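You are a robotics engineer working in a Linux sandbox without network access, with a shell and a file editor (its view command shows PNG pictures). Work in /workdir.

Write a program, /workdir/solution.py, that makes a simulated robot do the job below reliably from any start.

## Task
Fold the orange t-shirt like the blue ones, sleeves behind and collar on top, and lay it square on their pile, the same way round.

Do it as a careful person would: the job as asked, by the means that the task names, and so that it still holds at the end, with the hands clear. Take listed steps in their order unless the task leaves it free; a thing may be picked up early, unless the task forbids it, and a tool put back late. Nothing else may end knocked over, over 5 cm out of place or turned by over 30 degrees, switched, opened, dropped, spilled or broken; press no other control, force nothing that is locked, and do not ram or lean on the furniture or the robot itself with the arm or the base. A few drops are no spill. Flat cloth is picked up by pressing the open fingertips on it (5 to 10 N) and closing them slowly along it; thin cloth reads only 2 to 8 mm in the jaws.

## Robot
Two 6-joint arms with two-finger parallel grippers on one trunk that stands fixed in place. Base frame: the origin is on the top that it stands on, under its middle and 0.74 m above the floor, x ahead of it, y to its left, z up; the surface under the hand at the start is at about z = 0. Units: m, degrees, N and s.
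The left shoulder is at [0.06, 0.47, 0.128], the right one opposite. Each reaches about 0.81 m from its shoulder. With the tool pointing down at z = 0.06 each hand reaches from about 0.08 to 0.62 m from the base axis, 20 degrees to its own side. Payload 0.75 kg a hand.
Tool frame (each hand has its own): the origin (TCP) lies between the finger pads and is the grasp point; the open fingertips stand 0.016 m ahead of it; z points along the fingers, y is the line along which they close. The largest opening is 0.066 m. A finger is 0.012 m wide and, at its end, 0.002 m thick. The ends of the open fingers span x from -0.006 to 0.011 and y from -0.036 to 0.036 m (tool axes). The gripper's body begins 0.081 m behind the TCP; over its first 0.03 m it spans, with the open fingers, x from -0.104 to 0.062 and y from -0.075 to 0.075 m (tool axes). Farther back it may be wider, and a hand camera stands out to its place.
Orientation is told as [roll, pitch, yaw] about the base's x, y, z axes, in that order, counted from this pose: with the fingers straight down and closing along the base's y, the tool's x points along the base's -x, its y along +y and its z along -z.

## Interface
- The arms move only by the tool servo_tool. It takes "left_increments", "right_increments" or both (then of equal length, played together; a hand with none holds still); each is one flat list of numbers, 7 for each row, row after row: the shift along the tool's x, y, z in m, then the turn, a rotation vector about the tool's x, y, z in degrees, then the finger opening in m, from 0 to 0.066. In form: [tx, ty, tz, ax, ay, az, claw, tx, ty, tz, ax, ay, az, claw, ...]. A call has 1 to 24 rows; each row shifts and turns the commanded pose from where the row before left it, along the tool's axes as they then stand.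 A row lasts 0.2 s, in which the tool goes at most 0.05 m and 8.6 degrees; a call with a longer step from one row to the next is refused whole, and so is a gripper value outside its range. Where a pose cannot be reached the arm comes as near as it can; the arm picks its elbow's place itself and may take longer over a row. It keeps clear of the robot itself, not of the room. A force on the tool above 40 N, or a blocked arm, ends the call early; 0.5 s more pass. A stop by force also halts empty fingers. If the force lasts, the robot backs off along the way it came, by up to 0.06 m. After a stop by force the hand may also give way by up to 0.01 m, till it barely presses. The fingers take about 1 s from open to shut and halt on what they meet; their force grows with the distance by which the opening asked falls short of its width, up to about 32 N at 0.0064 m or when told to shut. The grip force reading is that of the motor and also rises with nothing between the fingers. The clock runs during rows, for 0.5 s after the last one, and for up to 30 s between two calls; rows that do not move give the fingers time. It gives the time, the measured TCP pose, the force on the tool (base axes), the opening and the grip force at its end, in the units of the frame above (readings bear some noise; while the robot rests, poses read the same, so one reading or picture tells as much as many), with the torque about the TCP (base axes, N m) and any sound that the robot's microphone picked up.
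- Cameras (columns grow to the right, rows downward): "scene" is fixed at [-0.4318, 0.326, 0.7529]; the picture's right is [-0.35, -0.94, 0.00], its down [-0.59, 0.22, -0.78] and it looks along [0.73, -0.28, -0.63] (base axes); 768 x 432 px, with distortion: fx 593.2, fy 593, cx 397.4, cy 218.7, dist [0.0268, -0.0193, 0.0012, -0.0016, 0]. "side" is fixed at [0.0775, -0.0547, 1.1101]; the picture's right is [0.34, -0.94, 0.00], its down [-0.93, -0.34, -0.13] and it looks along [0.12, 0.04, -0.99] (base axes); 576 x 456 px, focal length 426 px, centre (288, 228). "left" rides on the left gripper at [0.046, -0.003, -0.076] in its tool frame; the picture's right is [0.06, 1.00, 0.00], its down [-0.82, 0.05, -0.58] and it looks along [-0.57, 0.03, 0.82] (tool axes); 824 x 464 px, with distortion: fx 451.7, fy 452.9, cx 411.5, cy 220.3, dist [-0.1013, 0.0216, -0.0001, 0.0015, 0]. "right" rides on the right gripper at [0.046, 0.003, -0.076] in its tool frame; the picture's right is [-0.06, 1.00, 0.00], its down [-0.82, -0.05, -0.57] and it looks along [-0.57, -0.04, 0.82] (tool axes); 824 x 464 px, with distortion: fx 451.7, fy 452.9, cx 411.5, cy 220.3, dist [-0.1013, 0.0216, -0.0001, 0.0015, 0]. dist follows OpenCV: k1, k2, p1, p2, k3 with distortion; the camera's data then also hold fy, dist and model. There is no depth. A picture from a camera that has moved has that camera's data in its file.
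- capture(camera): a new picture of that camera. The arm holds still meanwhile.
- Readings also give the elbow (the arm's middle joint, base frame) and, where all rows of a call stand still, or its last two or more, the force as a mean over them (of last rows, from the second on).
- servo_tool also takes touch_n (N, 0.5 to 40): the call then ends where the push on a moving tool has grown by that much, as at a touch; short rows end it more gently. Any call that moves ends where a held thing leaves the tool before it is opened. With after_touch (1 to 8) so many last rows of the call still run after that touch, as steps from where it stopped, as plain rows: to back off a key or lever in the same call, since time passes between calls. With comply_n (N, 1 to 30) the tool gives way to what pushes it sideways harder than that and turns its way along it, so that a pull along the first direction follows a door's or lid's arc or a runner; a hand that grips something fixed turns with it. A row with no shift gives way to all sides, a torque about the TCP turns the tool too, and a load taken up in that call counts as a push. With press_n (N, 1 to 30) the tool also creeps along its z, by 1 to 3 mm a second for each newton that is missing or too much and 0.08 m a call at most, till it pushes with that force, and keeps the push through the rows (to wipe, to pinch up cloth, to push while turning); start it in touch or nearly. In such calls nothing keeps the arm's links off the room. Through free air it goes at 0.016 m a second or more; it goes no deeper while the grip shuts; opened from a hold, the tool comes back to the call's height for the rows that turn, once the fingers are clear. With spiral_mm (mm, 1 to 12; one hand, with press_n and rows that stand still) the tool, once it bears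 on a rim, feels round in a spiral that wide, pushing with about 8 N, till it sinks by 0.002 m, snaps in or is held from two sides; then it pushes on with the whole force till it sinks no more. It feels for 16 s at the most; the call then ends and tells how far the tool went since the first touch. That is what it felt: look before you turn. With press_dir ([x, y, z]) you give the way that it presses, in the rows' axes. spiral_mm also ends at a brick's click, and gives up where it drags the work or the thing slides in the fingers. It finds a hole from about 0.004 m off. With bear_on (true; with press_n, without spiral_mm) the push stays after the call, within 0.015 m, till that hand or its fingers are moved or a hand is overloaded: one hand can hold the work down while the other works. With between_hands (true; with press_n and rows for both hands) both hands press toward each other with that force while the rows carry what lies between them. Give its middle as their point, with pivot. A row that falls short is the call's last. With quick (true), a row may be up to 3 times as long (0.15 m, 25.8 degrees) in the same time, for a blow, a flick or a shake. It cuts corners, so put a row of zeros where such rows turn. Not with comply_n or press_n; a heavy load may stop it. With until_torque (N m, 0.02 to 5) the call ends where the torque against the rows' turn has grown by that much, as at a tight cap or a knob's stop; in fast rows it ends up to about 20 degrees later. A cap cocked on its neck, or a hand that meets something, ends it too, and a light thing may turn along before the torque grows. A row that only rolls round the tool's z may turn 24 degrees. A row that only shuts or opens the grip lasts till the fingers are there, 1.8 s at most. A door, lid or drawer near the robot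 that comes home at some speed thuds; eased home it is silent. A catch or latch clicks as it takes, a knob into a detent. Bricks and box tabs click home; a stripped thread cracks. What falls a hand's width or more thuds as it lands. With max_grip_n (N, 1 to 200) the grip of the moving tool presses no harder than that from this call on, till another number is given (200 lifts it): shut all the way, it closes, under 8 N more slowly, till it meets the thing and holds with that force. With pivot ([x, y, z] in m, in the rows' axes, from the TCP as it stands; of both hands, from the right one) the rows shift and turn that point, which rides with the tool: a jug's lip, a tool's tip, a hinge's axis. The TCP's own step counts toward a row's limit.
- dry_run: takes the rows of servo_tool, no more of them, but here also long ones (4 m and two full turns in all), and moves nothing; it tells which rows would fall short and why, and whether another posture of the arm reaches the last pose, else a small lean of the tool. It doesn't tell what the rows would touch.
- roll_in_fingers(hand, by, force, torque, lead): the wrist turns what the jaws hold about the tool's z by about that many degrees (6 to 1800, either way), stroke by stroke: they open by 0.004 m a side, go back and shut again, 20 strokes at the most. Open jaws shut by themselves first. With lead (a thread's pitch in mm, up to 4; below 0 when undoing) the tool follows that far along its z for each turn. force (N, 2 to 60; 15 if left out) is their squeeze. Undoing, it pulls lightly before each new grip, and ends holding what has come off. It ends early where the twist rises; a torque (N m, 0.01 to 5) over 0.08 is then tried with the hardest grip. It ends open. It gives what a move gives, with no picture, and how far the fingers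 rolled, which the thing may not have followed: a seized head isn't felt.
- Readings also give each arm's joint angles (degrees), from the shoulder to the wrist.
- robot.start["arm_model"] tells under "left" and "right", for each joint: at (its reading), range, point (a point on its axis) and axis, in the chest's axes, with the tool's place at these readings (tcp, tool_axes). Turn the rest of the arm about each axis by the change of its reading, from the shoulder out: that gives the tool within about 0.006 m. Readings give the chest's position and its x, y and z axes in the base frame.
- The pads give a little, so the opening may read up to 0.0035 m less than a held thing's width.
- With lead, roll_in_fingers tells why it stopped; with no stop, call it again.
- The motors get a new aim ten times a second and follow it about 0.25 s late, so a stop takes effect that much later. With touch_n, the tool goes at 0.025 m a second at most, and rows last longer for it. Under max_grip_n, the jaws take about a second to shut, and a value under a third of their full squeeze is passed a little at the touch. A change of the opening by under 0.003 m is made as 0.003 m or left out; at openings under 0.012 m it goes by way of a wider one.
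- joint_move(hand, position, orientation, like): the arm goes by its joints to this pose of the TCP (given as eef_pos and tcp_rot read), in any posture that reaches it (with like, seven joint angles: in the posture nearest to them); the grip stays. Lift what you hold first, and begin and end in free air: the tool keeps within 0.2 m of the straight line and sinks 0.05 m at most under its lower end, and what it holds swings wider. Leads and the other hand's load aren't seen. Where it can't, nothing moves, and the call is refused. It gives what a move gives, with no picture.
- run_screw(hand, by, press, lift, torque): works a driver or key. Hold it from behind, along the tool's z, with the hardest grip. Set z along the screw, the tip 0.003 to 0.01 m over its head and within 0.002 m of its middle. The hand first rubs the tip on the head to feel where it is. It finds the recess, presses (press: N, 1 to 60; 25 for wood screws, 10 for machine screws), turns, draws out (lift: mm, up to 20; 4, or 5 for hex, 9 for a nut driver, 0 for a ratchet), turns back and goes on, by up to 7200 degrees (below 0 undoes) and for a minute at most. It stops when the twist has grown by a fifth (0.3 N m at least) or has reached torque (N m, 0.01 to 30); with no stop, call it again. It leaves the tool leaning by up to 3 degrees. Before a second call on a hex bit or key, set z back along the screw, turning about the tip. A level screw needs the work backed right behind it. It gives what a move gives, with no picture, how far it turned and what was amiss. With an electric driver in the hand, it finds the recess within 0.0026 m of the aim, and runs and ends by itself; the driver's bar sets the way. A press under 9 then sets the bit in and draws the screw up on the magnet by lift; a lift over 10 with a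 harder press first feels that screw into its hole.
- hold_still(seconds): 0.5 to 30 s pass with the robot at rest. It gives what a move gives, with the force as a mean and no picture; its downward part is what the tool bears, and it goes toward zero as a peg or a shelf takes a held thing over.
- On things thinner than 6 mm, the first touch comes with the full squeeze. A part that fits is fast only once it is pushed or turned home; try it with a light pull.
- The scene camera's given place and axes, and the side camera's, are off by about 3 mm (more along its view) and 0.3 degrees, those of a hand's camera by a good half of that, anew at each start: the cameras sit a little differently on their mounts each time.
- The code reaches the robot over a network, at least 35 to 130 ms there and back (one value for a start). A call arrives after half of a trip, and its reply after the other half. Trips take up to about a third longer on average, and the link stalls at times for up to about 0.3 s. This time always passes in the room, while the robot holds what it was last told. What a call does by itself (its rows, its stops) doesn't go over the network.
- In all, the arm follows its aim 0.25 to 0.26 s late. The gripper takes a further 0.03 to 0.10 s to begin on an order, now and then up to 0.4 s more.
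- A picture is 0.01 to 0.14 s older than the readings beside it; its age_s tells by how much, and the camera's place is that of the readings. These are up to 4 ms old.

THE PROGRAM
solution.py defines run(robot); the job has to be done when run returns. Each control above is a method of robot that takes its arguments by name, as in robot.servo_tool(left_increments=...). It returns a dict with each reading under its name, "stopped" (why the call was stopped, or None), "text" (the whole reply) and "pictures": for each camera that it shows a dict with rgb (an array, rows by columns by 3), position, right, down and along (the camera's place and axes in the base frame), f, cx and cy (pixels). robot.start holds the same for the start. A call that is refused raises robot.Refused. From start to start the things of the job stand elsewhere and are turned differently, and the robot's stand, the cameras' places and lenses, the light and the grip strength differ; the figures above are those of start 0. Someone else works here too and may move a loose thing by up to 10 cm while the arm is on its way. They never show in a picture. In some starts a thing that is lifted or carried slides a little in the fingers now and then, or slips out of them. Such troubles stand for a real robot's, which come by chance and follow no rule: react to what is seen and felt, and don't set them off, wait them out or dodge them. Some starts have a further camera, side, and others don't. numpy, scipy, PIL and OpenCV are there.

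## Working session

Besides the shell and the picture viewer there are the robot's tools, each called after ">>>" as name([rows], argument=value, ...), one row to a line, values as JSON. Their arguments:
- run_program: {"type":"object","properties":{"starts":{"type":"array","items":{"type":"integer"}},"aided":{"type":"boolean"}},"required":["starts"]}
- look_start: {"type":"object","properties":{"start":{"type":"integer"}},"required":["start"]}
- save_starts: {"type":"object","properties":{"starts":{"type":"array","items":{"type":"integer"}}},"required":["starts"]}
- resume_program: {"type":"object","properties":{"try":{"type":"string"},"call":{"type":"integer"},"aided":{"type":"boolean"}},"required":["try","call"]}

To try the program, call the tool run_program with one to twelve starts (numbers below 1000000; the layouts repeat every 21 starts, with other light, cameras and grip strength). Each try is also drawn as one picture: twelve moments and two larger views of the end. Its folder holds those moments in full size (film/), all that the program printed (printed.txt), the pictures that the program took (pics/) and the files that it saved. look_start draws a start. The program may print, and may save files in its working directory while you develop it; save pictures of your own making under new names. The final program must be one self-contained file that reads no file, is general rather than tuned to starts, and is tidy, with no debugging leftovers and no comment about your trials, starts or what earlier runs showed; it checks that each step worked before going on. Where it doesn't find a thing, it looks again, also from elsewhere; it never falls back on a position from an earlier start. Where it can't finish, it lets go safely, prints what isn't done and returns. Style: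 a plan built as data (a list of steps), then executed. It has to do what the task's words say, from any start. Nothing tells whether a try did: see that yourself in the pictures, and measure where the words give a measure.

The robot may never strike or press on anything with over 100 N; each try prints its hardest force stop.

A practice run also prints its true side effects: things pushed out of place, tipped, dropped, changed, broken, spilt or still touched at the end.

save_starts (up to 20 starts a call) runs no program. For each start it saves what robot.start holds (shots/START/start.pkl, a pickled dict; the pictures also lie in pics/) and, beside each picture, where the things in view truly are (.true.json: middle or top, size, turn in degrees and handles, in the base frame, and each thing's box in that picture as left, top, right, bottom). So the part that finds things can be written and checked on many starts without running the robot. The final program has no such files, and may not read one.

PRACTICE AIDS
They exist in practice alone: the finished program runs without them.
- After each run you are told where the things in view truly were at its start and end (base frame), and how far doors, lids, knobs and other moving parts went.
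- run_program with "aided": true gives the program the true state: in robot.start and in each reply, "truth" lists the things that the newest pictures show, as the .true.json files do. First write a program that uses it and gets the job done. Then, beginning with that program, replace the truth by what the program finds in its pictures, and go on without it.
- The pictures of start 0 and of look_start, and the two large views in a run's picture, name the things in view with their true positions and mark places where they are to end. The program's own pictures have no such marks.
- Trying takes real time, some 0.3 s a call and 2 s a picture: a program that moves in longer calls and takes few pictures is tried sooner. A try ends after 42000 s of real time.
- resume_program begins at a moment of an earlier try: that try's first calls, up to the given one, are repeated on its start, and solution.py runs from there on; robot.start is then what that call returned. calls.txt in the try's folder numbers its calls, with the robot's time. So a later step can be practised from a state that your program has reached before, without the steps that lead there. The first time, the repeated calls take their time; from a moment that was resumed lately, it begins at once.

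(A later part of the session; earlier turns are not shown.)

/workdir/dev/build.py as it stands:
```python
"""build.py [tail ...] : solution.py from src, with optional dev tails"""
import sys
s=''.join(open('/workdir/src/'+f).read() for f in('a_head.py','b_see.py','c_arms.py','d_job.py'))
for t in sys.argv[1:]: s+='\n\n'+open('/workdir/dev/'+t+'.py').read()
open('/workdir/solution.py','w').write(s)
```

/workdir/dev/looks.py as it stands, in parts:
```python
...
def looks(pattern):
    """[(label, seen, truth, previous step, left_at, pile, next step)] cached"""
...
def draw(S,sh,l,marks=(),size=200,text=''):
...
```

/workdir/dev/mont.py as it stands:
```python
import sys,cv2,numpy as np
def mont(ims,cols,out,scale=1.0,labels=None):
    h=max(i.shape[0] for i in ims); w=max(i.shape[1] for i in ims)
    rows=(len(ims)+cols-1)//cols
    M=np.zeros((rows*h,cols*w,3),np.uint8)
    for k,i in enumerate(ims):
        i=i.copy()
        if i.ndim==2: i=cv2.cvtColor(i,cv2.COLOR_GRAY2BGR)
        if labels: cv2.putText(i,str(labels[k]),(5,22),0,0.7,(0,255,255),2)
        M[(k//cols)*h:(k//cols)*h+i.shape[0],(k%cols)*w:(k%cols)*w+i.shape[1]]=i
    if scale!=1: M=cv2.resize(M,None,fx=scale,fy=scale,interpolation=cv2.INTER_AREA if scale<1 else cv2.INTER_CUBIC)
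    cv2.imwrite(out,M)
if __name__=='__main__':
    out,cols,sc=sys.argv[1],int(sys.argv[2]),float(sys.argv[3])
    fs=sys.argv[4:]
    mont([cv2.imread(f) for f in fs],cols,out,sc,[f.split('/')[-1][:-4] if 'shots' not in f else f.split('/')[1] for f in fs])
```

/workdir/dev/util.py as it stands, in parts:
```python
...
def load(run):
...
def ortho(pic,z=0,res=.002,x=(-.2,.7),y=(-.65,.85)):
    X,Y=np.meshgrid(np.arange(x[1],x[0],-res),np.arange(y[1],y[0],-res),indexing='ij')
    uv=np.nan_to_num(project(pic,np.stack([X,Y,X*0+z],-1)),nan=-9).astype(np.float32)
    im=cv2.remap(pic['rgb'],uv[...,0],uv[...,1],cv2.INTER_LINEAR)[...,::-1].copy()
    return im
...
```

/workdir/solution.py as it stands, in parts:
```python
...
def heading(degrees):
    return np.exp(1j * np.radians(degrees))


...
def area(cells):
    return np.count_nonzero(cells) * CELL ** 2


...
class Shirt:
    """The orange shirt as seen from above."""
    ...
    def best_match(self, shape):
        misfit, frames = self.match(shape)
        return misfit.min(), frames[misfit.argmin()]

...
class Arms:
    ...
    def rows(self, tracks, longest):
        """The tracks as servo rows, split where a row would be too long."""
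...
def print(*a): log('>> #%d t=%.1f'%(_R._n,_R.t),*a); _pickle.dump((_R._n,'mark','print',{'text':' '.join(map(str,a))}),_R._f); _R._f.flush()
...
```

View /workdir/view/b.png

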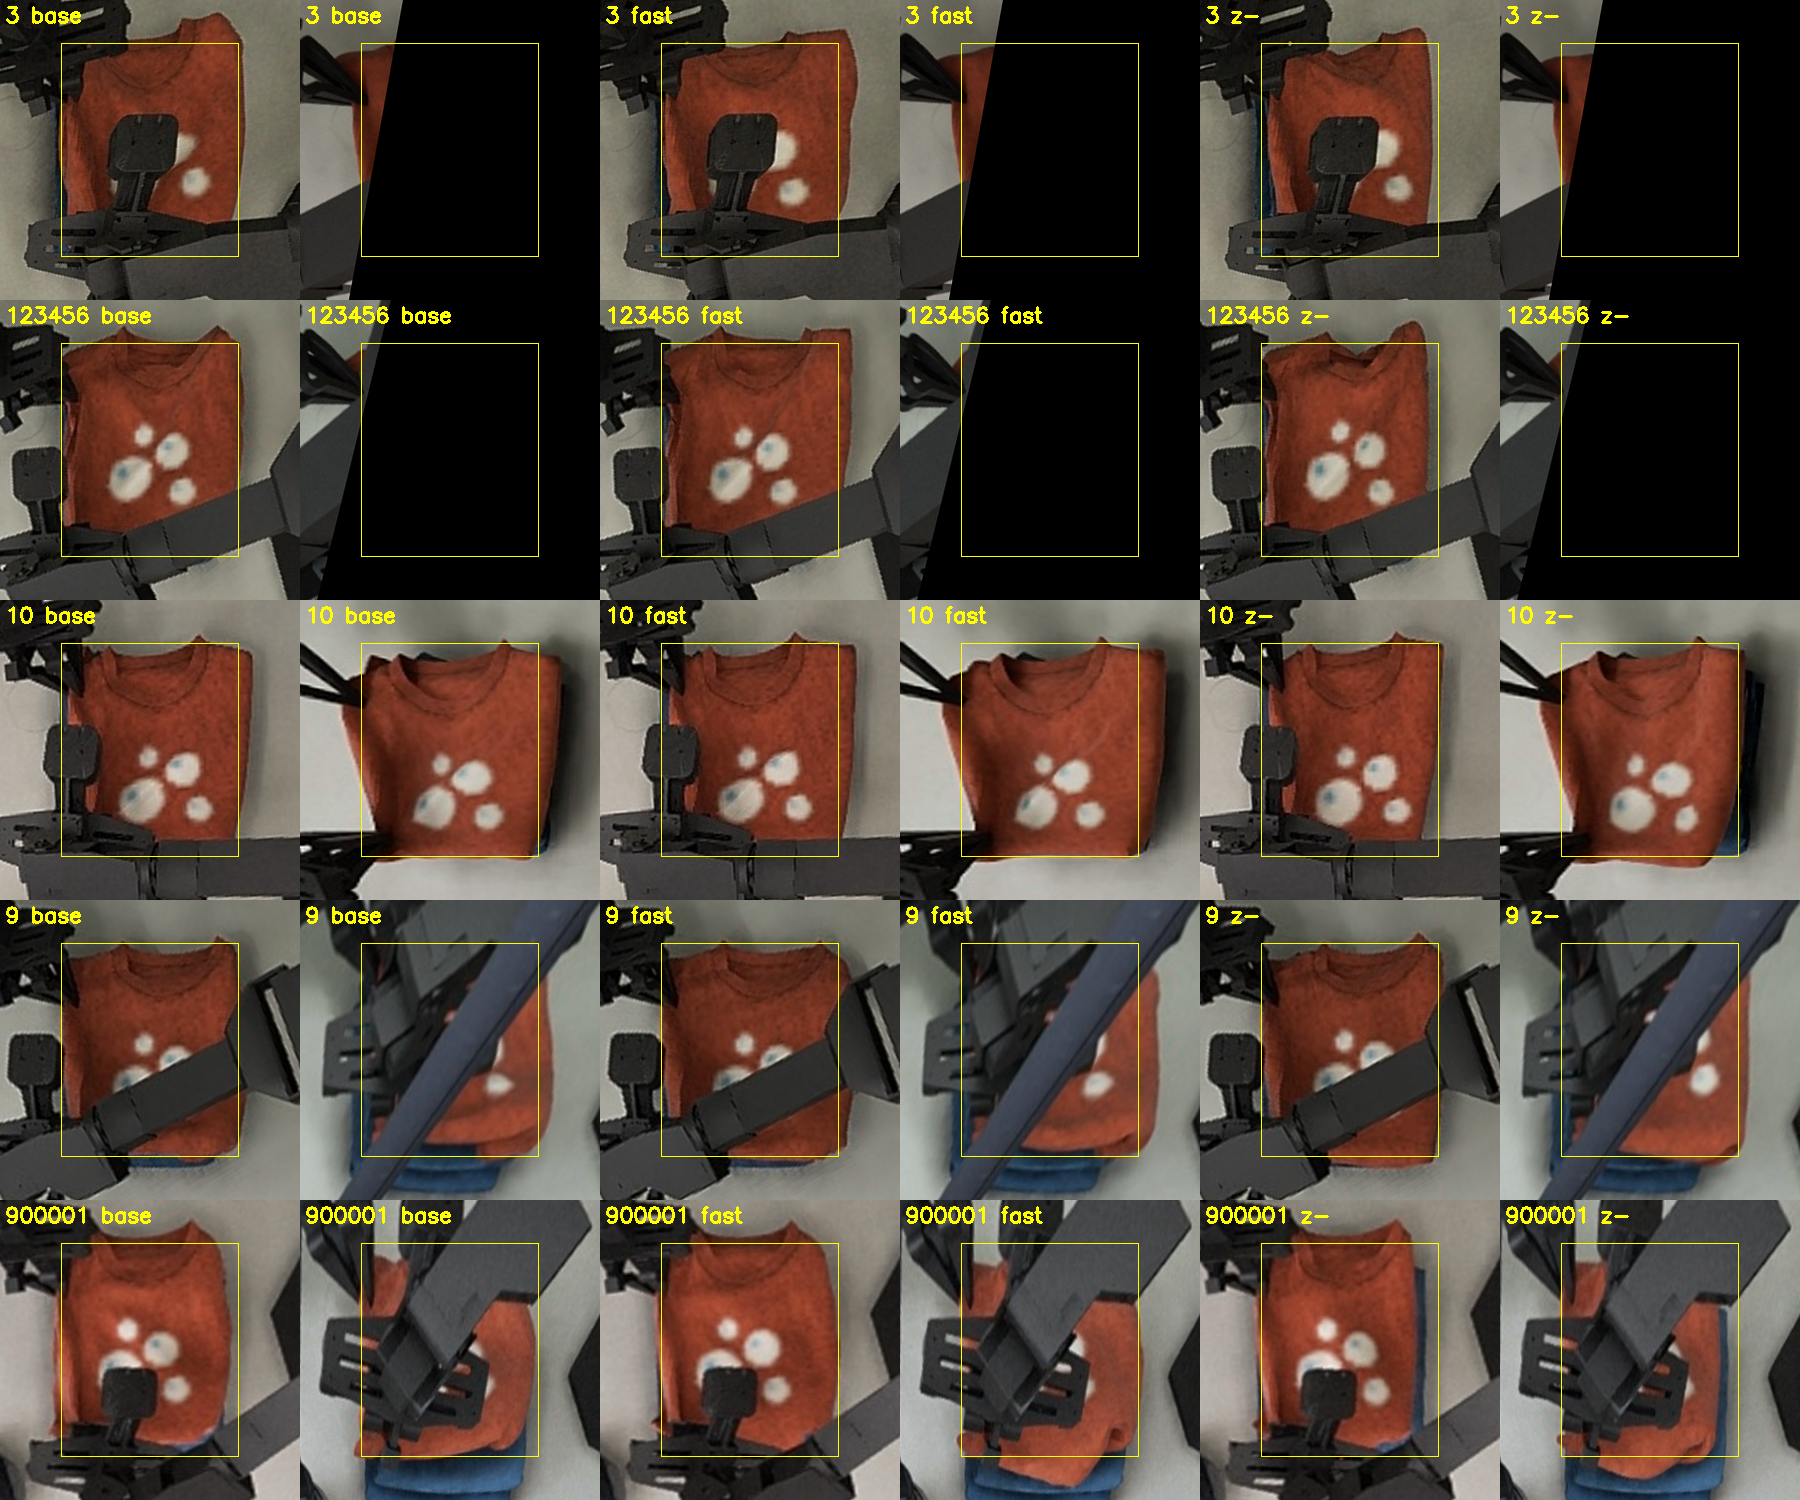

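```bash
cd /workdir/dev && awk '/#166 /,/#235 /' ../runs/070_start8/log.txt | cut -c1-190 | head -70; cat > hv.py <<'E'
"""hv.py run n0 n1 [size]: scene pictures at hangs and looks"""
from util import *
last={};ims=[];labs=[]
for n,name,kw,d in load('/workdir/runs/'+sys.argv[1]):
    if name!='mark': last.update(d.get('pictures') or {}); continue
    if kw in('hang','look') and int(sys.argv[2])<=n<=int(sys.argv[3]): ims.append(last['scene']['rgb'][...,::-1].copy()); labs.append('%d %s'%(n,kw))
mont(ims,3,'/workdir/view/b.png',.75,labs)
E
python3 hv.py 070_start8 167 235
```

```text
#166 t=235.7 real=2231 look top 0.032 open 0.78
    pile (0.197-0.221j) 28.3 True err (-4-4j) 0.3
>> #166 t=235.7 spread it face up
    shift (-2+6j) agree 0.92
    shift (8-12j) agree 0.91
#177 t=246.2 real=2295 grips top 0.027 open 0.78
    press #177 t=246.2 left [0.413 0.006 0.003] [ 5.  4. 39.] err [ 1. -1. 12.] F [-1.6, 2.5, 9.2] op 0.0343 0.1
    press #177 t=246.2 right [ 0.204 -0.006  0.001] [  1.  -6. -72.] err [ 0.  1. 10.] F [-0.5, 2.1, 9.1] op 0.0343 0.6
    hold #180 t=257.0 left [0.207 0.302 0.429] [ 14.   0. 118.] err [ 2. -2. -1.] F [2.1, 1.4, -5.9] op 0.0016 32.4
    hold #180 t=257.0 right [0.205 0.065 0.419] [48. -0. 18.] err [ -0.  10. -11.] F [2.1, 13.9, 8.4] op 0.0042 33.4
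#181 t=257.0 real=2479 hang top 0.458 open 0.18
    hold #182 t=260.7 left [0.471 0.3   0.025] [-1. -0. 93.] err [-7. -4.  5.] F [-9.2, 1.6, 0.6] op 0.0016 33.4
    hold #182 t=260.7 right [0.476 0.053 0.017] [24. -0. 36.] err [-9. -2. -3.] F [-12.6, -14.2, 0.7] op 0.0042 33.0
#183 t=260.7 real=2527 hang top 0.048 open 0.74
#188 t=266.9 real=2567 look top 0.035 open 0.76
    pile (0.197-0.221j) 28.3 True err (-4-4j) 0.3
>> #188 t=266.9 spread it face up
    shift (-4-2j) agree 0.94
    shift (-12-10j) agree 0.89
#200 t=278.6 real=2628 grips top 0.034 open 0.75
    press #200 t=278.6 left [0.462 0.288 0.004] [  0.   0. -60.] err [ 3.  0. 15.] F [0.3, 0.9, 13.8] op 0.0346 0.9
    press #200 t=278.6 right [ 0.483  0.059 -0.005] [30.  7. 13.] err [ 4. -0. 17.] F [1.2, 1.3, 9.8] op 0.0351 0.1
    hold #203 t=288.8 left [0.208 0.31  0.427] [ 14.  -0. -44.] err [ 3. -0. -3.] F [2.0, 0.9, -5.5] op 0.0042 3.9
    hold #203 t=288.8 right [0.209 0.06  0.413] [46. -0. -6.] err [  4.  10. -17.] F [0.7, 2.5, -3.7] op 0.0052 5.0
#204 t=288.8 real=2757 hang top 0.451 open 0.2
    hold #205 t=292.6 left [0.48  0.307 0.022] [ -1.  -0. -69.] err [-5. -3.  2.] F [-9.7, 2.3, 0.8] op 0.0042 4.0
    hold #205 t=292.6 right [0.477 0.049 0.021] [23.  0. 13.] err [-8. -1.  1.] F [-9.8, -10.5, 1.0] op 0.0052 4.3
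#206 t=292.6 real=2795 hang top 0.051 open 0.73
#211 t=298.6 real=2821 look top 0.033 open 0.77
    pile (0.197-0.221j) 28.2 True err (-4-4j) 0.2
>> #211 t=298.6 spread it face up
    shift (-6-4j) agree 0.95
    shift (-8-4j) agree 0.88
#224 t=312.0 real=2876 grips top 0.031 open 0.77
    press #224 t=312.0 left [0.484 0.304 0.004] [  1.   0. -69.] err [ 1. -0. 14.] F [0.0, 0.2, 10.1] op 0.0359 0.0
    press #224 t=312.0 right [ 0.487  0.074 -0.005] [35. 14. 19.] err [ 3.  2. 21.] F [1.0, 2.2, 10.9] op 0.0346 0.1
    hold #227 t=322.6 left [0.209 0.309 0.426] [ 14.  -0. -45.] err [ 4. -1. -4.] F [1.4, 0.2, -5.9] op 0.0039 32.7
    hold #227 t=322.6 right [0.212 0.06  0.415] [46.  0.  8.] err [  7.  10. -15.] F [0.8, 2.8, -4.2] op 0.0042 32.8
#228 t=322.6 real=3000 hang top 0.451 open 0.18
    hold #229 t=326.6 left [0.476 0.305 0.023] [ -1.  -0. -70.] err [-9. -5.  3.] F [-8.8, 2.1, 0.2] op 0.0039 33.1
    hold #229 t=326.6 right [0.48  0.054 0.021] [24.  0. 27.] err [-5.  4.  1.] F [0.5, 3.3, 2.5] op 0.0039 33.0
#230 t=326.6 real=3038 hang top 0.05 open 0.75
#235 t=332.9 real=3065 look top 0.037 open 0.79
```

View /workdir/view/b.png

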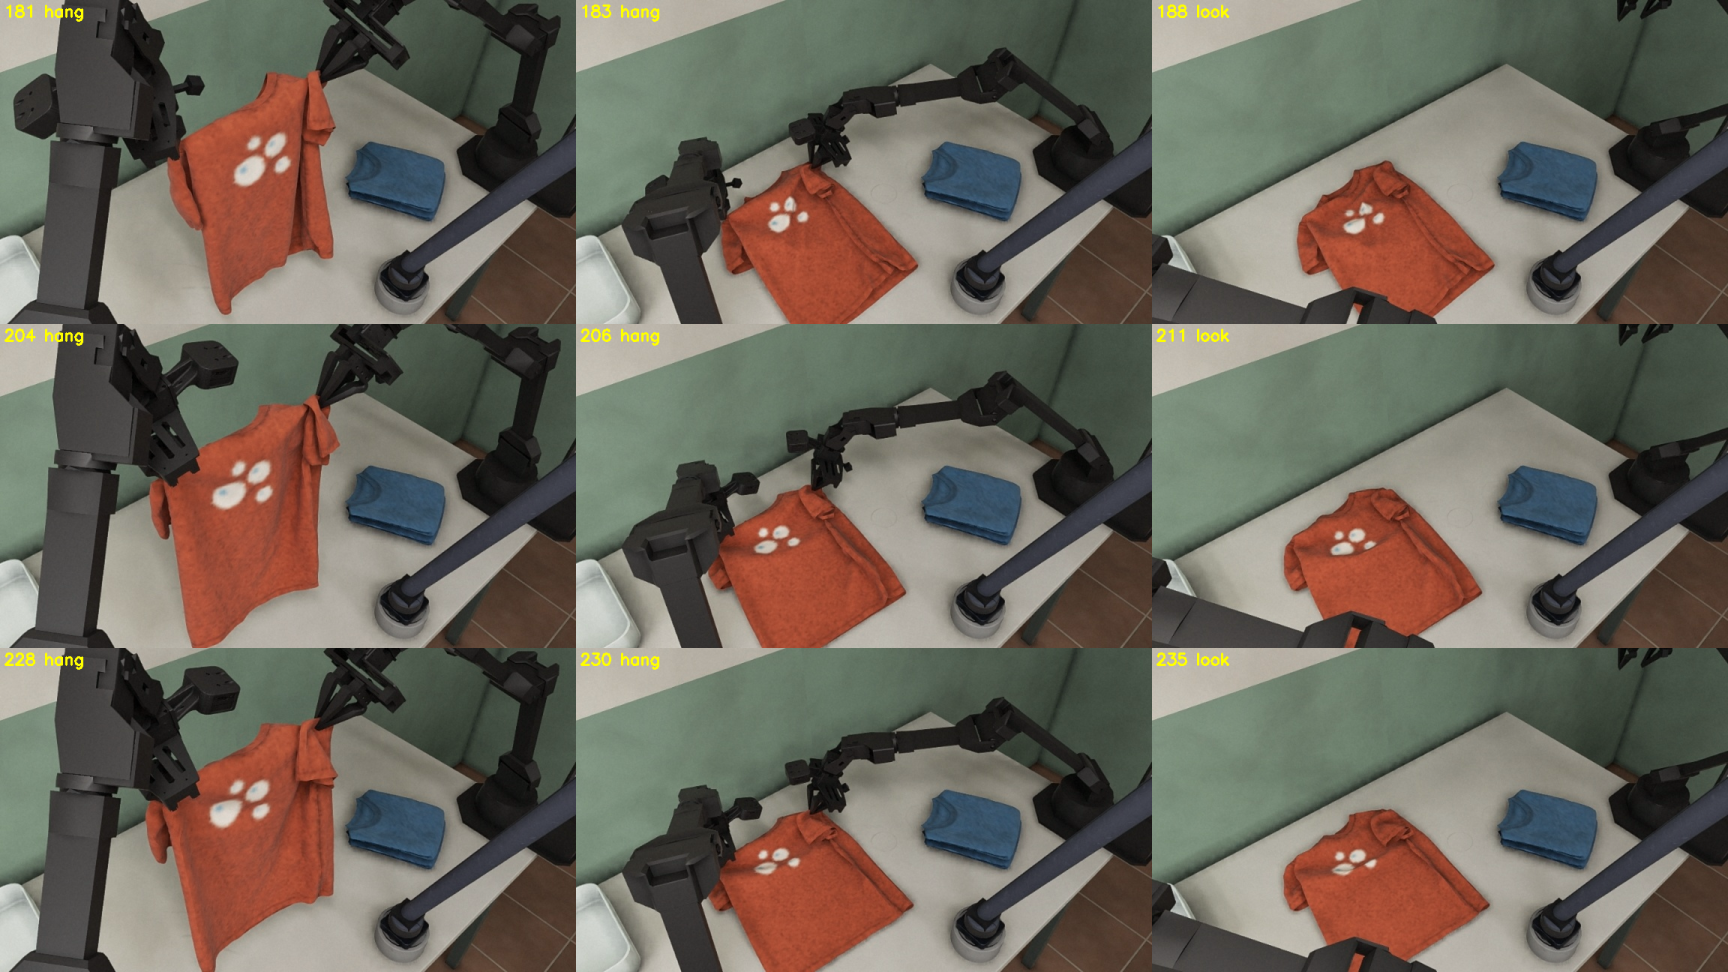

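```bash
cd /workdir/dev && cat looks.py t16.py t29.py story.py | head -120
```

```text
import sys,glob,os; sys.path.insert(0,'/workdir/dev'); sys.path.insert(0,'/workdir')
from util import *
def looks(pattern):
    """[(label, seen, truth, previous step, left_at, pile, next step)] cached"""
    out=[]
    for run in sorted(glob.glob('/workdir/runs/'+pattern)):
        c=run+'/looks.pkl'
        if not os.path.exists(c):
            L=[]; prev=''
            for n,name,kw,d in load(run):
                if name!='mark': continue
                if kw=='print':
                    if not d['text'].startswith(' '): prev=d['text']; L[-1]['next']=prev
                    else: prev='!'+prev
                if kw=='look': L.append(dict(label='%s#%d'%(run.split('start')[-1],n),seen=d['seen'],truth=d['truth_now'],prev=prev,left_at=d['left_at'],pile=d['pile'],next=''))
            pickle.dump(L,open(c,'wb'))
        out+=pickle.load(open(c,'rb'))
    return out
def draw(S,sh,l,marks=(),size=200,text=''):
    im=np.full(S.CELLS+(3,),200,np.uint8); im[abs(sh.seen)<.5]=120; im[sh.seen>.5]=(60,110,220)
    px=lambda p:(int(round((p-S.CORNER).imag/S.CELL)),int(round((p-S.CORNER).real/S.CELL)))
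    t=l['truth']
    if t:
        for p,c in zip(t['own_corners']+[t['neck']],[(255,0,0),(255,0,0),(0,200,0),(0,200,0),(255,0,255)]): cv2.circle(im,px(p[0]+1j*p[1]),4,c,-1)
    for m,c in marks:
        m=np.atleast_1d(m)
        if len(m)==1: cv2.circle(im,px(m[0]),7,c,2)
        else: cv2.polylines(im,[np.array([px(p) for p in m])],False,c,2)
    im=cv2.resize(im[25:345,170:490][::-1,::-1],(size,size),interpolation=cv2.INTER_AREA)
    cv2.putText(im,l['label'],(2,11),0,.4,(0,0,0),1); cv2.putText(im,text,(2,size-4),0,.4,(0,0,0),1); return im
from looks import *
import solution as S, types
for l in sum([looks(a) for a in sys.argv[1:]],[]):
    if not l['prev'].startswith(('open','lay it ac','spread','!','turn')): continue
    t=l['truth']; sh=S.Shirt(l['seen']/100.); C=np.array([c[0]+1j*c[1] for c in t['own_corners']])
    job=types.SimpleNamespace(shirt=sh,left_at=l.get('left_at',{}),draws=0,missed=[])
    s='%-7s %-6s'%(l['label'],l['prev'][:6]); nm=lambda r:','.join('%s%d'%('hhss'[abs(C-p).argmin()],1000*abs(C-p).min()) for p in r)
    for k,f in (('C',S.diagonals),('S',S.open_sides),('F',S.side_to_turn)):
        r=f(job)
        if r: s+=' %s(%s)'%(k,nm(r[0]))
    if S.shoulders(job): s+=' P'
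    if S.spread_frame(job): s+=' H'
    print(s,end=' | ')
from looks import *
import solution as S, types
want=sys.argv[2:]
for l in looks(sys.argv[1]):
    if l['label'] not in want: continue
    sh=S.Shirt(l['seen']/100.); job=types.SimpleNamespace(shirt=sh,left_at=l['left_at'],draws=0,missed=[]); t=l['truth']; neck=complex(*t['neck'][:2])
    half=round(abs(np.diff(S.NECK)).sum()/2/S.OUTLINE_STEP); m=np.roll(sh.match(S.NECK)[0],half); near=abs(sh.outline-neck)<.03
    print(l['label'],'neck',np.round(neck,3),'expected',l['left_at'],'best %.4f'%m.min(),np.round(sh.outline[m.argmin()],3),'at neck',near.any() and round(m[near].min(),4),'print %.2f'%(S.area(sh.white)/S.PRINT_AREA))
    import builtins
    S.all=lambda c:(print('   checks',[bool(x) for x in c]),builtins.all(c))[1]
    S.spread_frame(job); S.halved_frame(job); del S.all
    b=S.shoulders(job)
    if b:
        g=S.pair(*b,S.WORK_MIDDLE,90); print('   shoulders',np.round(b,3),[len(list(S.grip_poses(h,g[h],S.Frame(*l['pile'])))) for h in S.HANDS])
"""story.py out.png cols size run... : every look (from above, truth marks, grips) labelled with the step taken"""
import sys,glob; sys.path.insert(0,'/workdir/dev')
from util import *
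XR,YR=(-.03,.63),(-.18,.48)
SHORT={'draw':'draw','open it by hem':'C','open':'ends','lay its':'chest','lay it across by a sl':'V','lay it ac':'S','spread':'spread','turn it':'F','turn the':'V','fold':'H','lay it on':'Z','take':'U','The':'DONE','Not':'notdone'}
def story(run,S=240,hang=False):
    res=(XR[1]-XR[0])/S; px=lambda p:(int(round((YR[1]-p[1])/res)),int(round((XR[1]-p[0])/res)))
    out=[]; last={}; top=None
    for n,name,kw,d in load(run):
        if name!='mark': last.update(d.get('pictures') or {}); continue
        if kw=='look':
            if 'side' in last: im=cv2.resize(ortho(last['side'],.004,res/2,XR,YR),(S,S),interpolation=cv2.INTER_AREA)
            else: im=cv2.resize(ortho(last['scene'],.004,res/2,XR,YR),(S,S),interpolation=cv2.INTER_AREA)
            t=d.get('truth_now')
            if t:
                for p,c in zip(t['own_corners']+[t['neck']],[(255,0,0),(255,0,0),(0,200,0),(0,200,0),(255,0,255)]): cv2.circle(im,px(p),3,c,-1)
            top=['%s #%d'%(run.split('start')[-1],n),im]; out.append(top)
        elif kw=='print' and top:
            t=d['text']; top[0]+=' '+next((v for k,v in SHORT.items() if t.startswith(k)),'!'+t.strip()[:22])
        elif kw=='grips' and top:
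            for h,g in d['grips'].items(): cv2.putText(top[1],h[0].upper(),tuple(np.add(px((g[0].real,g[0].imag)),(-4,4)).tolist()),0,.4,(0,255,255),1)
        elif kw=='hang' and hang:
            out.append(['hang #%d'%n,cv2.resize(last['scene']['rgb'][:,130:562,::-1],(S,S),interpolation=cv2.INTER_AREA)])
    for l,im in out: cv2.putText(im,l,(3,13),0,.42,(0,0,0),3); cv2.putText(im,l,(3,13),0,.42,(255,255,255),1)
    return [x[1] for x in out]
if __name__=='__main__':
    cols,S=int(sys.argv[2]),int(sys.argv[3]); ims=[]
    for r in sys.argv[4:]:
        a=story('/workdir/runs/'+r.rstrip('h'),S,r.endswith('h')); ims+=a+[a[0]*0]*(-len(a)%cols)
    mont(ims,cols,sys.argv[1])
```

```bash
cd /workdir && python3 dev/build.py && cd dev && cat > t30.py <<'E'
from looks import *
import solution as S, types
ims=[];rows=[]
for l in sum([looks(a) for a in sys.argv[1:]],[]):
    if not l['prev'].startswith('open') or l['seen'].shape!=S.CELLS: continue
    t=l['truth']; sh=S.Shirt(l['seen']/100.); C=np.array([c[0]+1j*c[1] for c in t['own_corners']])
    mis,fr=sh.best_match(S.HEM)
    held=[abs(C-p).argmin() if abs(C-p).min()<.06 else 4 for p in(.465+.195j+.16*S.heading(105),.465+.195j-.16*S.heading(105))]
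    rows.append((S.area(sh.mask),l['label'],''.join('hhss-'[h] for h in held),mis,l['next'][:14],S.area(sh.white)/S.PRINT_AREA,sh,l,fr))
rows.sort(key=lambda r:-r[0])
for a,lab,held,mis,nx,w,sh,l,fr in rows[:99]:
    ims.append(draw(S,sh,l,[(fr(S.HEM),(0,0,0))],160,'%.3f %s %.0f %s'%(a,held,mis*1000,{'open it by hem':'C','lay it across ':'S','draw the shirt':'D'}.get(nx,nx[:3]))))
mont(ims,11,'/workdir/view/b.png'); print(len(rows))
E
python3 t30.py '052*' '061*' '070*'
```

```text
120
```

View /workdir/view/b.png

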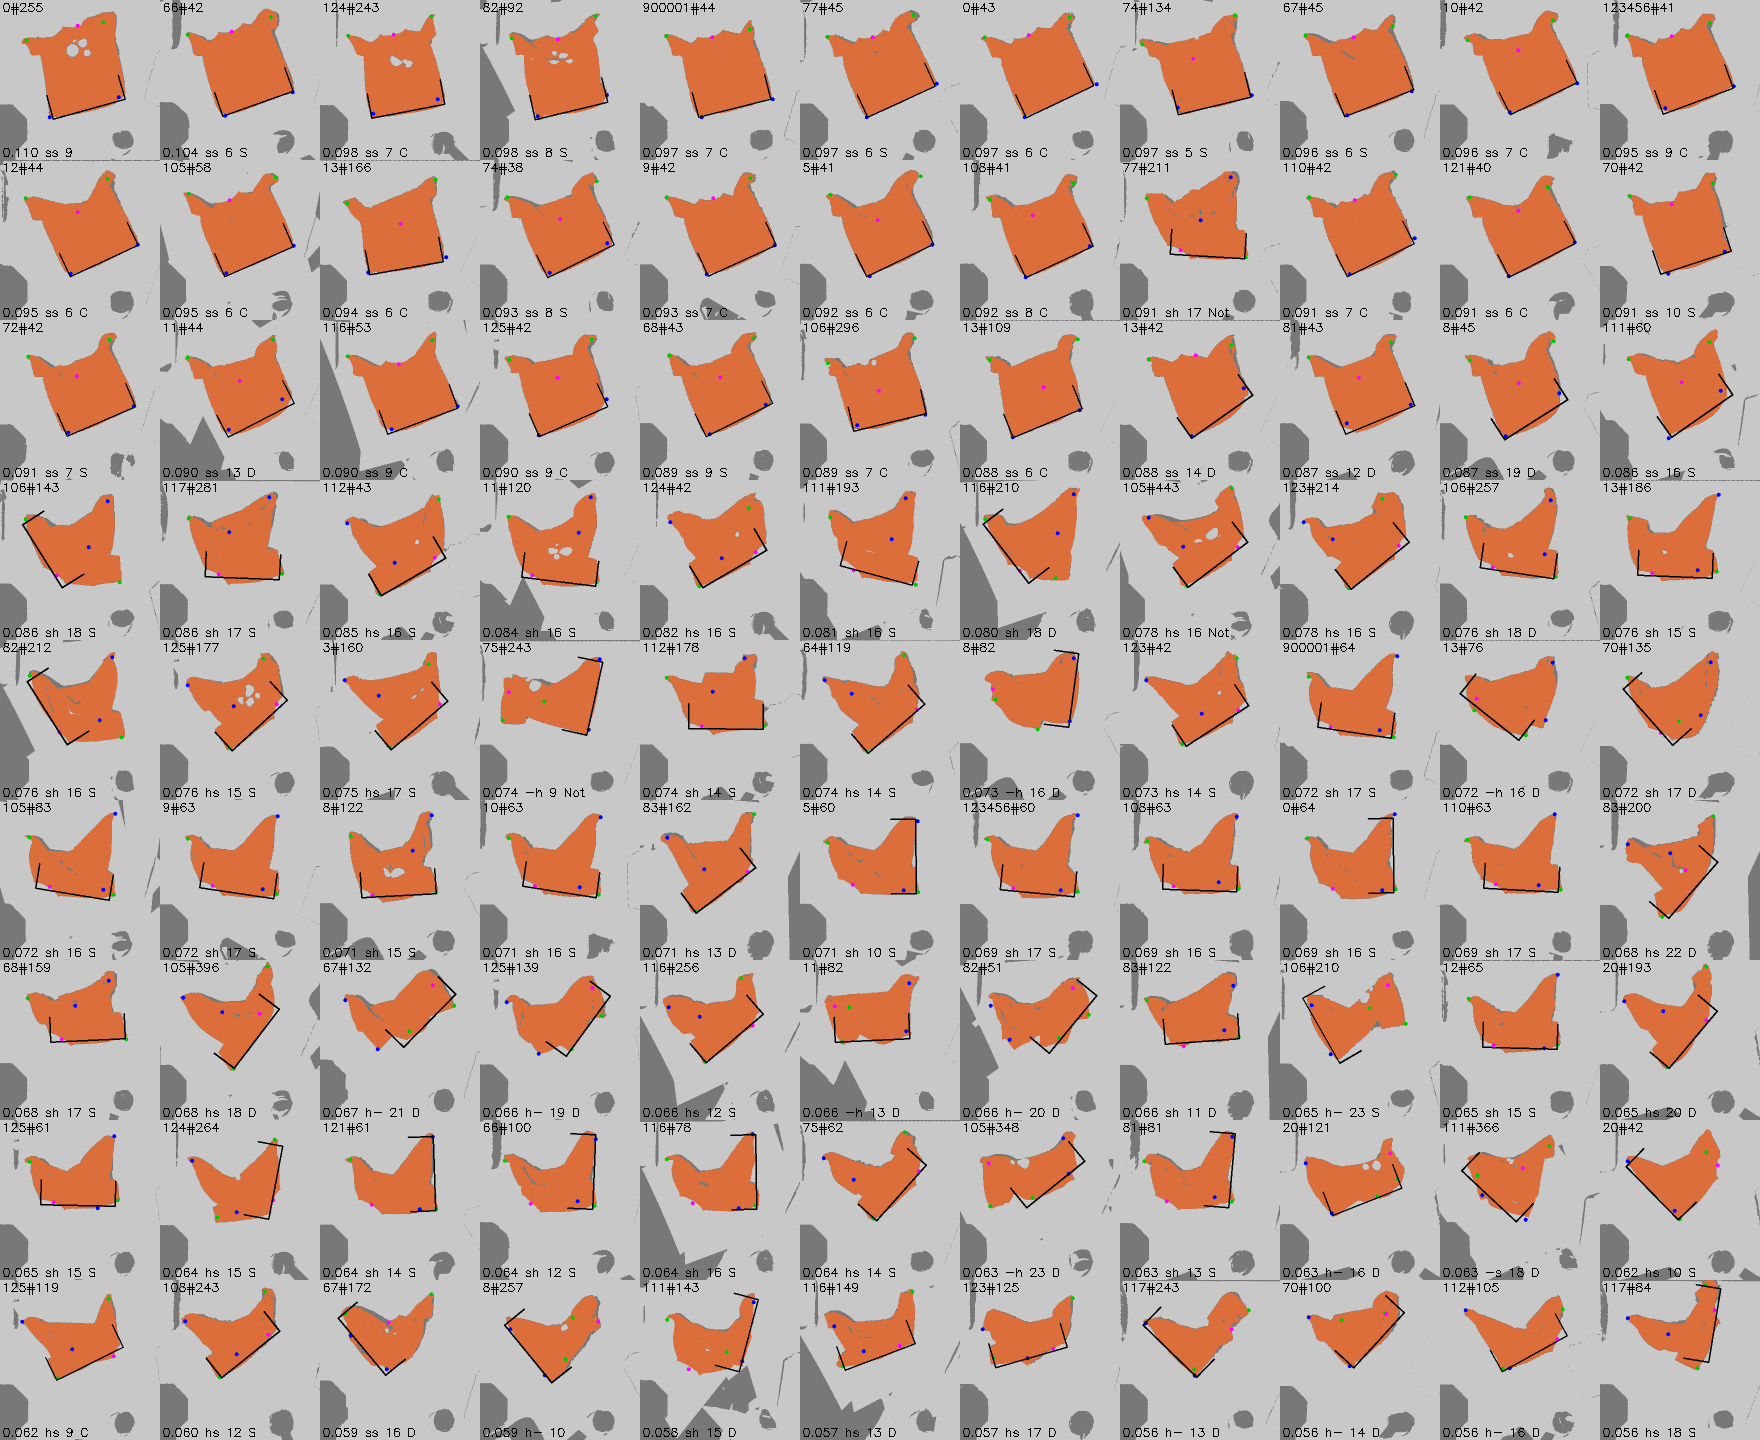

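```bash
cd /workdir/dev && cat > t31.py <<'E'
from util import *
import glob
for pat in sys.argv[1:]:
  for r in sorted(glob.glob('/workdir/runs/'+pat+'*')):
    step=None; out=[]; st=0
    for n,name,kw,d in load(r):
        if name=='mark':
            if kw=='print' and not d['text'].startswith(' '): step=d['text']
            if kw=='grips': st=2
            continue
        if st and name=='servo_tool':
            st-=1
            if not st:
                k={'draw the shirt out':'D','open it by its ends':'E','open it by hem and sleeve':'C','lay it across by a shoulder':'S','turn it over':'F','spread it face up':'P','fold the hem behind':'H'}.get(step,'Z')
                out.append(k+'('+','.join('%.0f'%(d[h+'_opening']*1e4) for h in('left','right') if d[h+'_opening']<.02)+')')
    print(r.split('/')[-1],' '.join(out))
E
python3 t31.py 070 061
```

```text
070_start0 D(36) E(32,48) C(36,40) S(28,28) F(22,36) P(40,42) H(30,26) P(32,48) P(36,42) P(48,48) P(42,42) C(34,44)
070_start10 D(47) E(42,46) C(40,36) S(59,36) F(23,18) P(42,39) H(46,20) Z(65,65)
070_start11 D(36) E(36,48) D(25) E(28,34) D(42) E(31,42) S(28,28) F(28,22) P(45,34) P(50,28) P(53,39) P(67,42)
070_start12 D(46) E(30,34) C(27,30) S(19,19) P(61,23) P(49,42) P(53,30) P(57,27) P(53,27) D(30) E(19,19) D(46)
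070_start123456 D(34) E(31,41) C(31,31) S(20,27) F(24,31) P(44,48) H(41,48) Z(65,61)
070_start13 D(55) E(29,52) D(23) E(42,26) D(40) E(35,38) C(31,62) D(30) E(32,38) C(32,32) S(57,25) F(75,36)
070_start20 D(49) E(20,38) S(40,23) D(5) D(7) D(25) E(29,13) D(38) E(43,56) D(32) E(31,40) D(40) E(14,76)
070_start3 D(70) D(44) E(38,32) D(40) D(34) E(44,43) D(50) E(28,52) S(24,28) P(28,34) H(43,47) Z(60,67)
070_start5 D(35) E(29,45) C(35,22) S(29,19) D(38) E(32,32) D(38) E(61,58) D(67) D(45) D(51) D(35)
070_start8 D(36) E(47,49) D(36) E(36,31) D(31) E(39,34) S(26,21) F(31,36) P(16,65) P(42,52) P(39,42) C(23,44)
070_start9 D(44) E(37,41) C(35,30) S(18,46) F(23,21) P(30,44) H(32,28) Z(51,48)
070_start900001 D(39) E(30,25) C(30,46) S(30,39) F(30,18) P(30,39) H(21,39) Z(51,62)
061_start105 D(37) E(33,56) C(37,37) S(37,33) P(44,33) H(22,30) Z(67,59) Z(0,33) Z(0,33) Z(0,30) Z(0,30) D(30) D(44) E(44,67) D(41) E(30,63) D(37) E(41,70)
061_start106 D(65) D(46) E(20,34) D(34) E(62,38) D(31) E(34,32) S(32,29) F(28,31) C(26,34) S(34,58) E(32,46) D(38) E(32,60) C(30,42) D(24)
061_start108 D(43) E(43,39) C(31,31) S(23,31) P(31,31) H(20,51) Z(66,66) Z(4,55) Z(0,55) D(62) D(35) E(43,70) S(39,35) P(27,43) H(27,27) Z(47,70)
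061_start110 D(40) E(32,42) C(40,40) S(48,22) P(36,28) H(30,26) Z(58,42)
061_start111 D(40) E(37,50) S(40,40) F(27,40) C(43,25) D(18) E(35,32) S(30,27) F(37,35) P(25,50) H(43,40) C(35,25) D(22)
061_start112 D(32) E(34,31) S(31,36) F(31,36) C(41,34) D(29) D(41) D(40) E(40,36) S(40,38) F(34,50) P(38,34) H(31,36) Z(97,47)
061_start116 D(41) E(38,38) C(34,28) S(23,28) D(22) E(60,37) D(50) D(26) E(49,30) D(40) E(38,37) S(46,20) P(34,37) H(37,47) Z(70,62)
061_start117 D(60) D(48) E(32,36) C(28,64) S(36,20) P(32,36) H(20,20) Z(52,40) Z(0,24) Z(20,24) P(20,28) C(32,24) D(36) E(32,44) S(32,20) F(44,48) P(32,28)
061_start121 D(46) E(43,43) C(41,46) S(35,27) P(32,32) H(35,27) Z(62,49)
061_start123 D(33) E(25,39) S(24,21) F(23,37) D(43) E(40,55) D(33) D(39) E(43,34) D(47) E(37,39) S(36,34) P(36,45) H(24,35) Z(60,50)
061_start124 D(39) E(34,26) S(31,29) F(31,31) P(29,47) H(21,29) Z(68,62) Z(39,26) P(29,31) H(26,34) D(34) E(31,29) C(44,16) S(29,55) P(31,44) H(34,21)
061_start125 D(50) E(35,46) C(57,43) S(41,27) D(36) E(35,48) C(24,41) D(36) E(20,71) S(29,41) F(31,24) P(39,36) H(22,41) Z(62,60)
```

```bash
cd /workdir/dev && cat > gv.py <<'E'
"""gv.py step-prefix size runs... : state and grips of a step, zoomed, with the next look"""
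from util import *
import glob
pre,S=sys.argv[1],int(sys.argv[2]); ims=[];labs=[]
for pat in sys.argv[3:]:
  for r in sorted(glob.glob('/workdir/runs/'+pat+('' if 'start' in pat else '*'))):
    last={}; step=''; pend=False
    for n,name,kw,d in load(r):
        if name!='mark': last.update(d.get('pictures') or {}); continue
        if kw=='look':
            pic=last['side']; t=d['truth_now']
            if pend: ims.append(cv2.resize(ortho(pic,.004,.001,(.05,.6),(-.12,.43)),(S,S),interpolation=cv2.INTER_AREA)); labs.append('-> %d'%n); pend=False
        if kw=='print' and not d['text'].startswith(' '): step=d['text']
        if kw=='grips' and step.startswith(pre) and not pend and 'right' in d['grips']:
            g=d['grips']['right']; c=g[0]; w=.1; X,Y=(c.real-w,c.real+w),(c.imag-w,c.imag+w); res=2*w/S
            im=ortho(pic,.008,res,X,Y)[:S,:S]; im=cv2.resize(im,(S,S)); px=lambda p:(int((Y[1]-p.imag)/res),int((X[1]-p.real)/res))
            im=np.clip(im.astype(float)*1.3,0,255).astype(np.uint8)
            u=g[1]/abs(g[1])*1j*g[2]/2; cv2.line(im,px(c-u),px(c+u),(0,255,255),1)
            for p,col in zip(t['own_corners']+[t['neck']],[(255,0,0),(255,0,0),(0,200,0),(0,200,0),(255,0,255)]): cv2.circle(im,px(complex(*p[:2])),3,col,-1)
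            ims.append(im); labs.append('%s#%d'%(r.split('start')[1],n)); pend=True
    if pend: ims.append(ims[-1]*0); labs.append('')
mont(ims,8,'/workdir/view/b.png',1,labs)
E
python3 gv.py "lay it ac" 225 070 061
```

```text
(no output)
```

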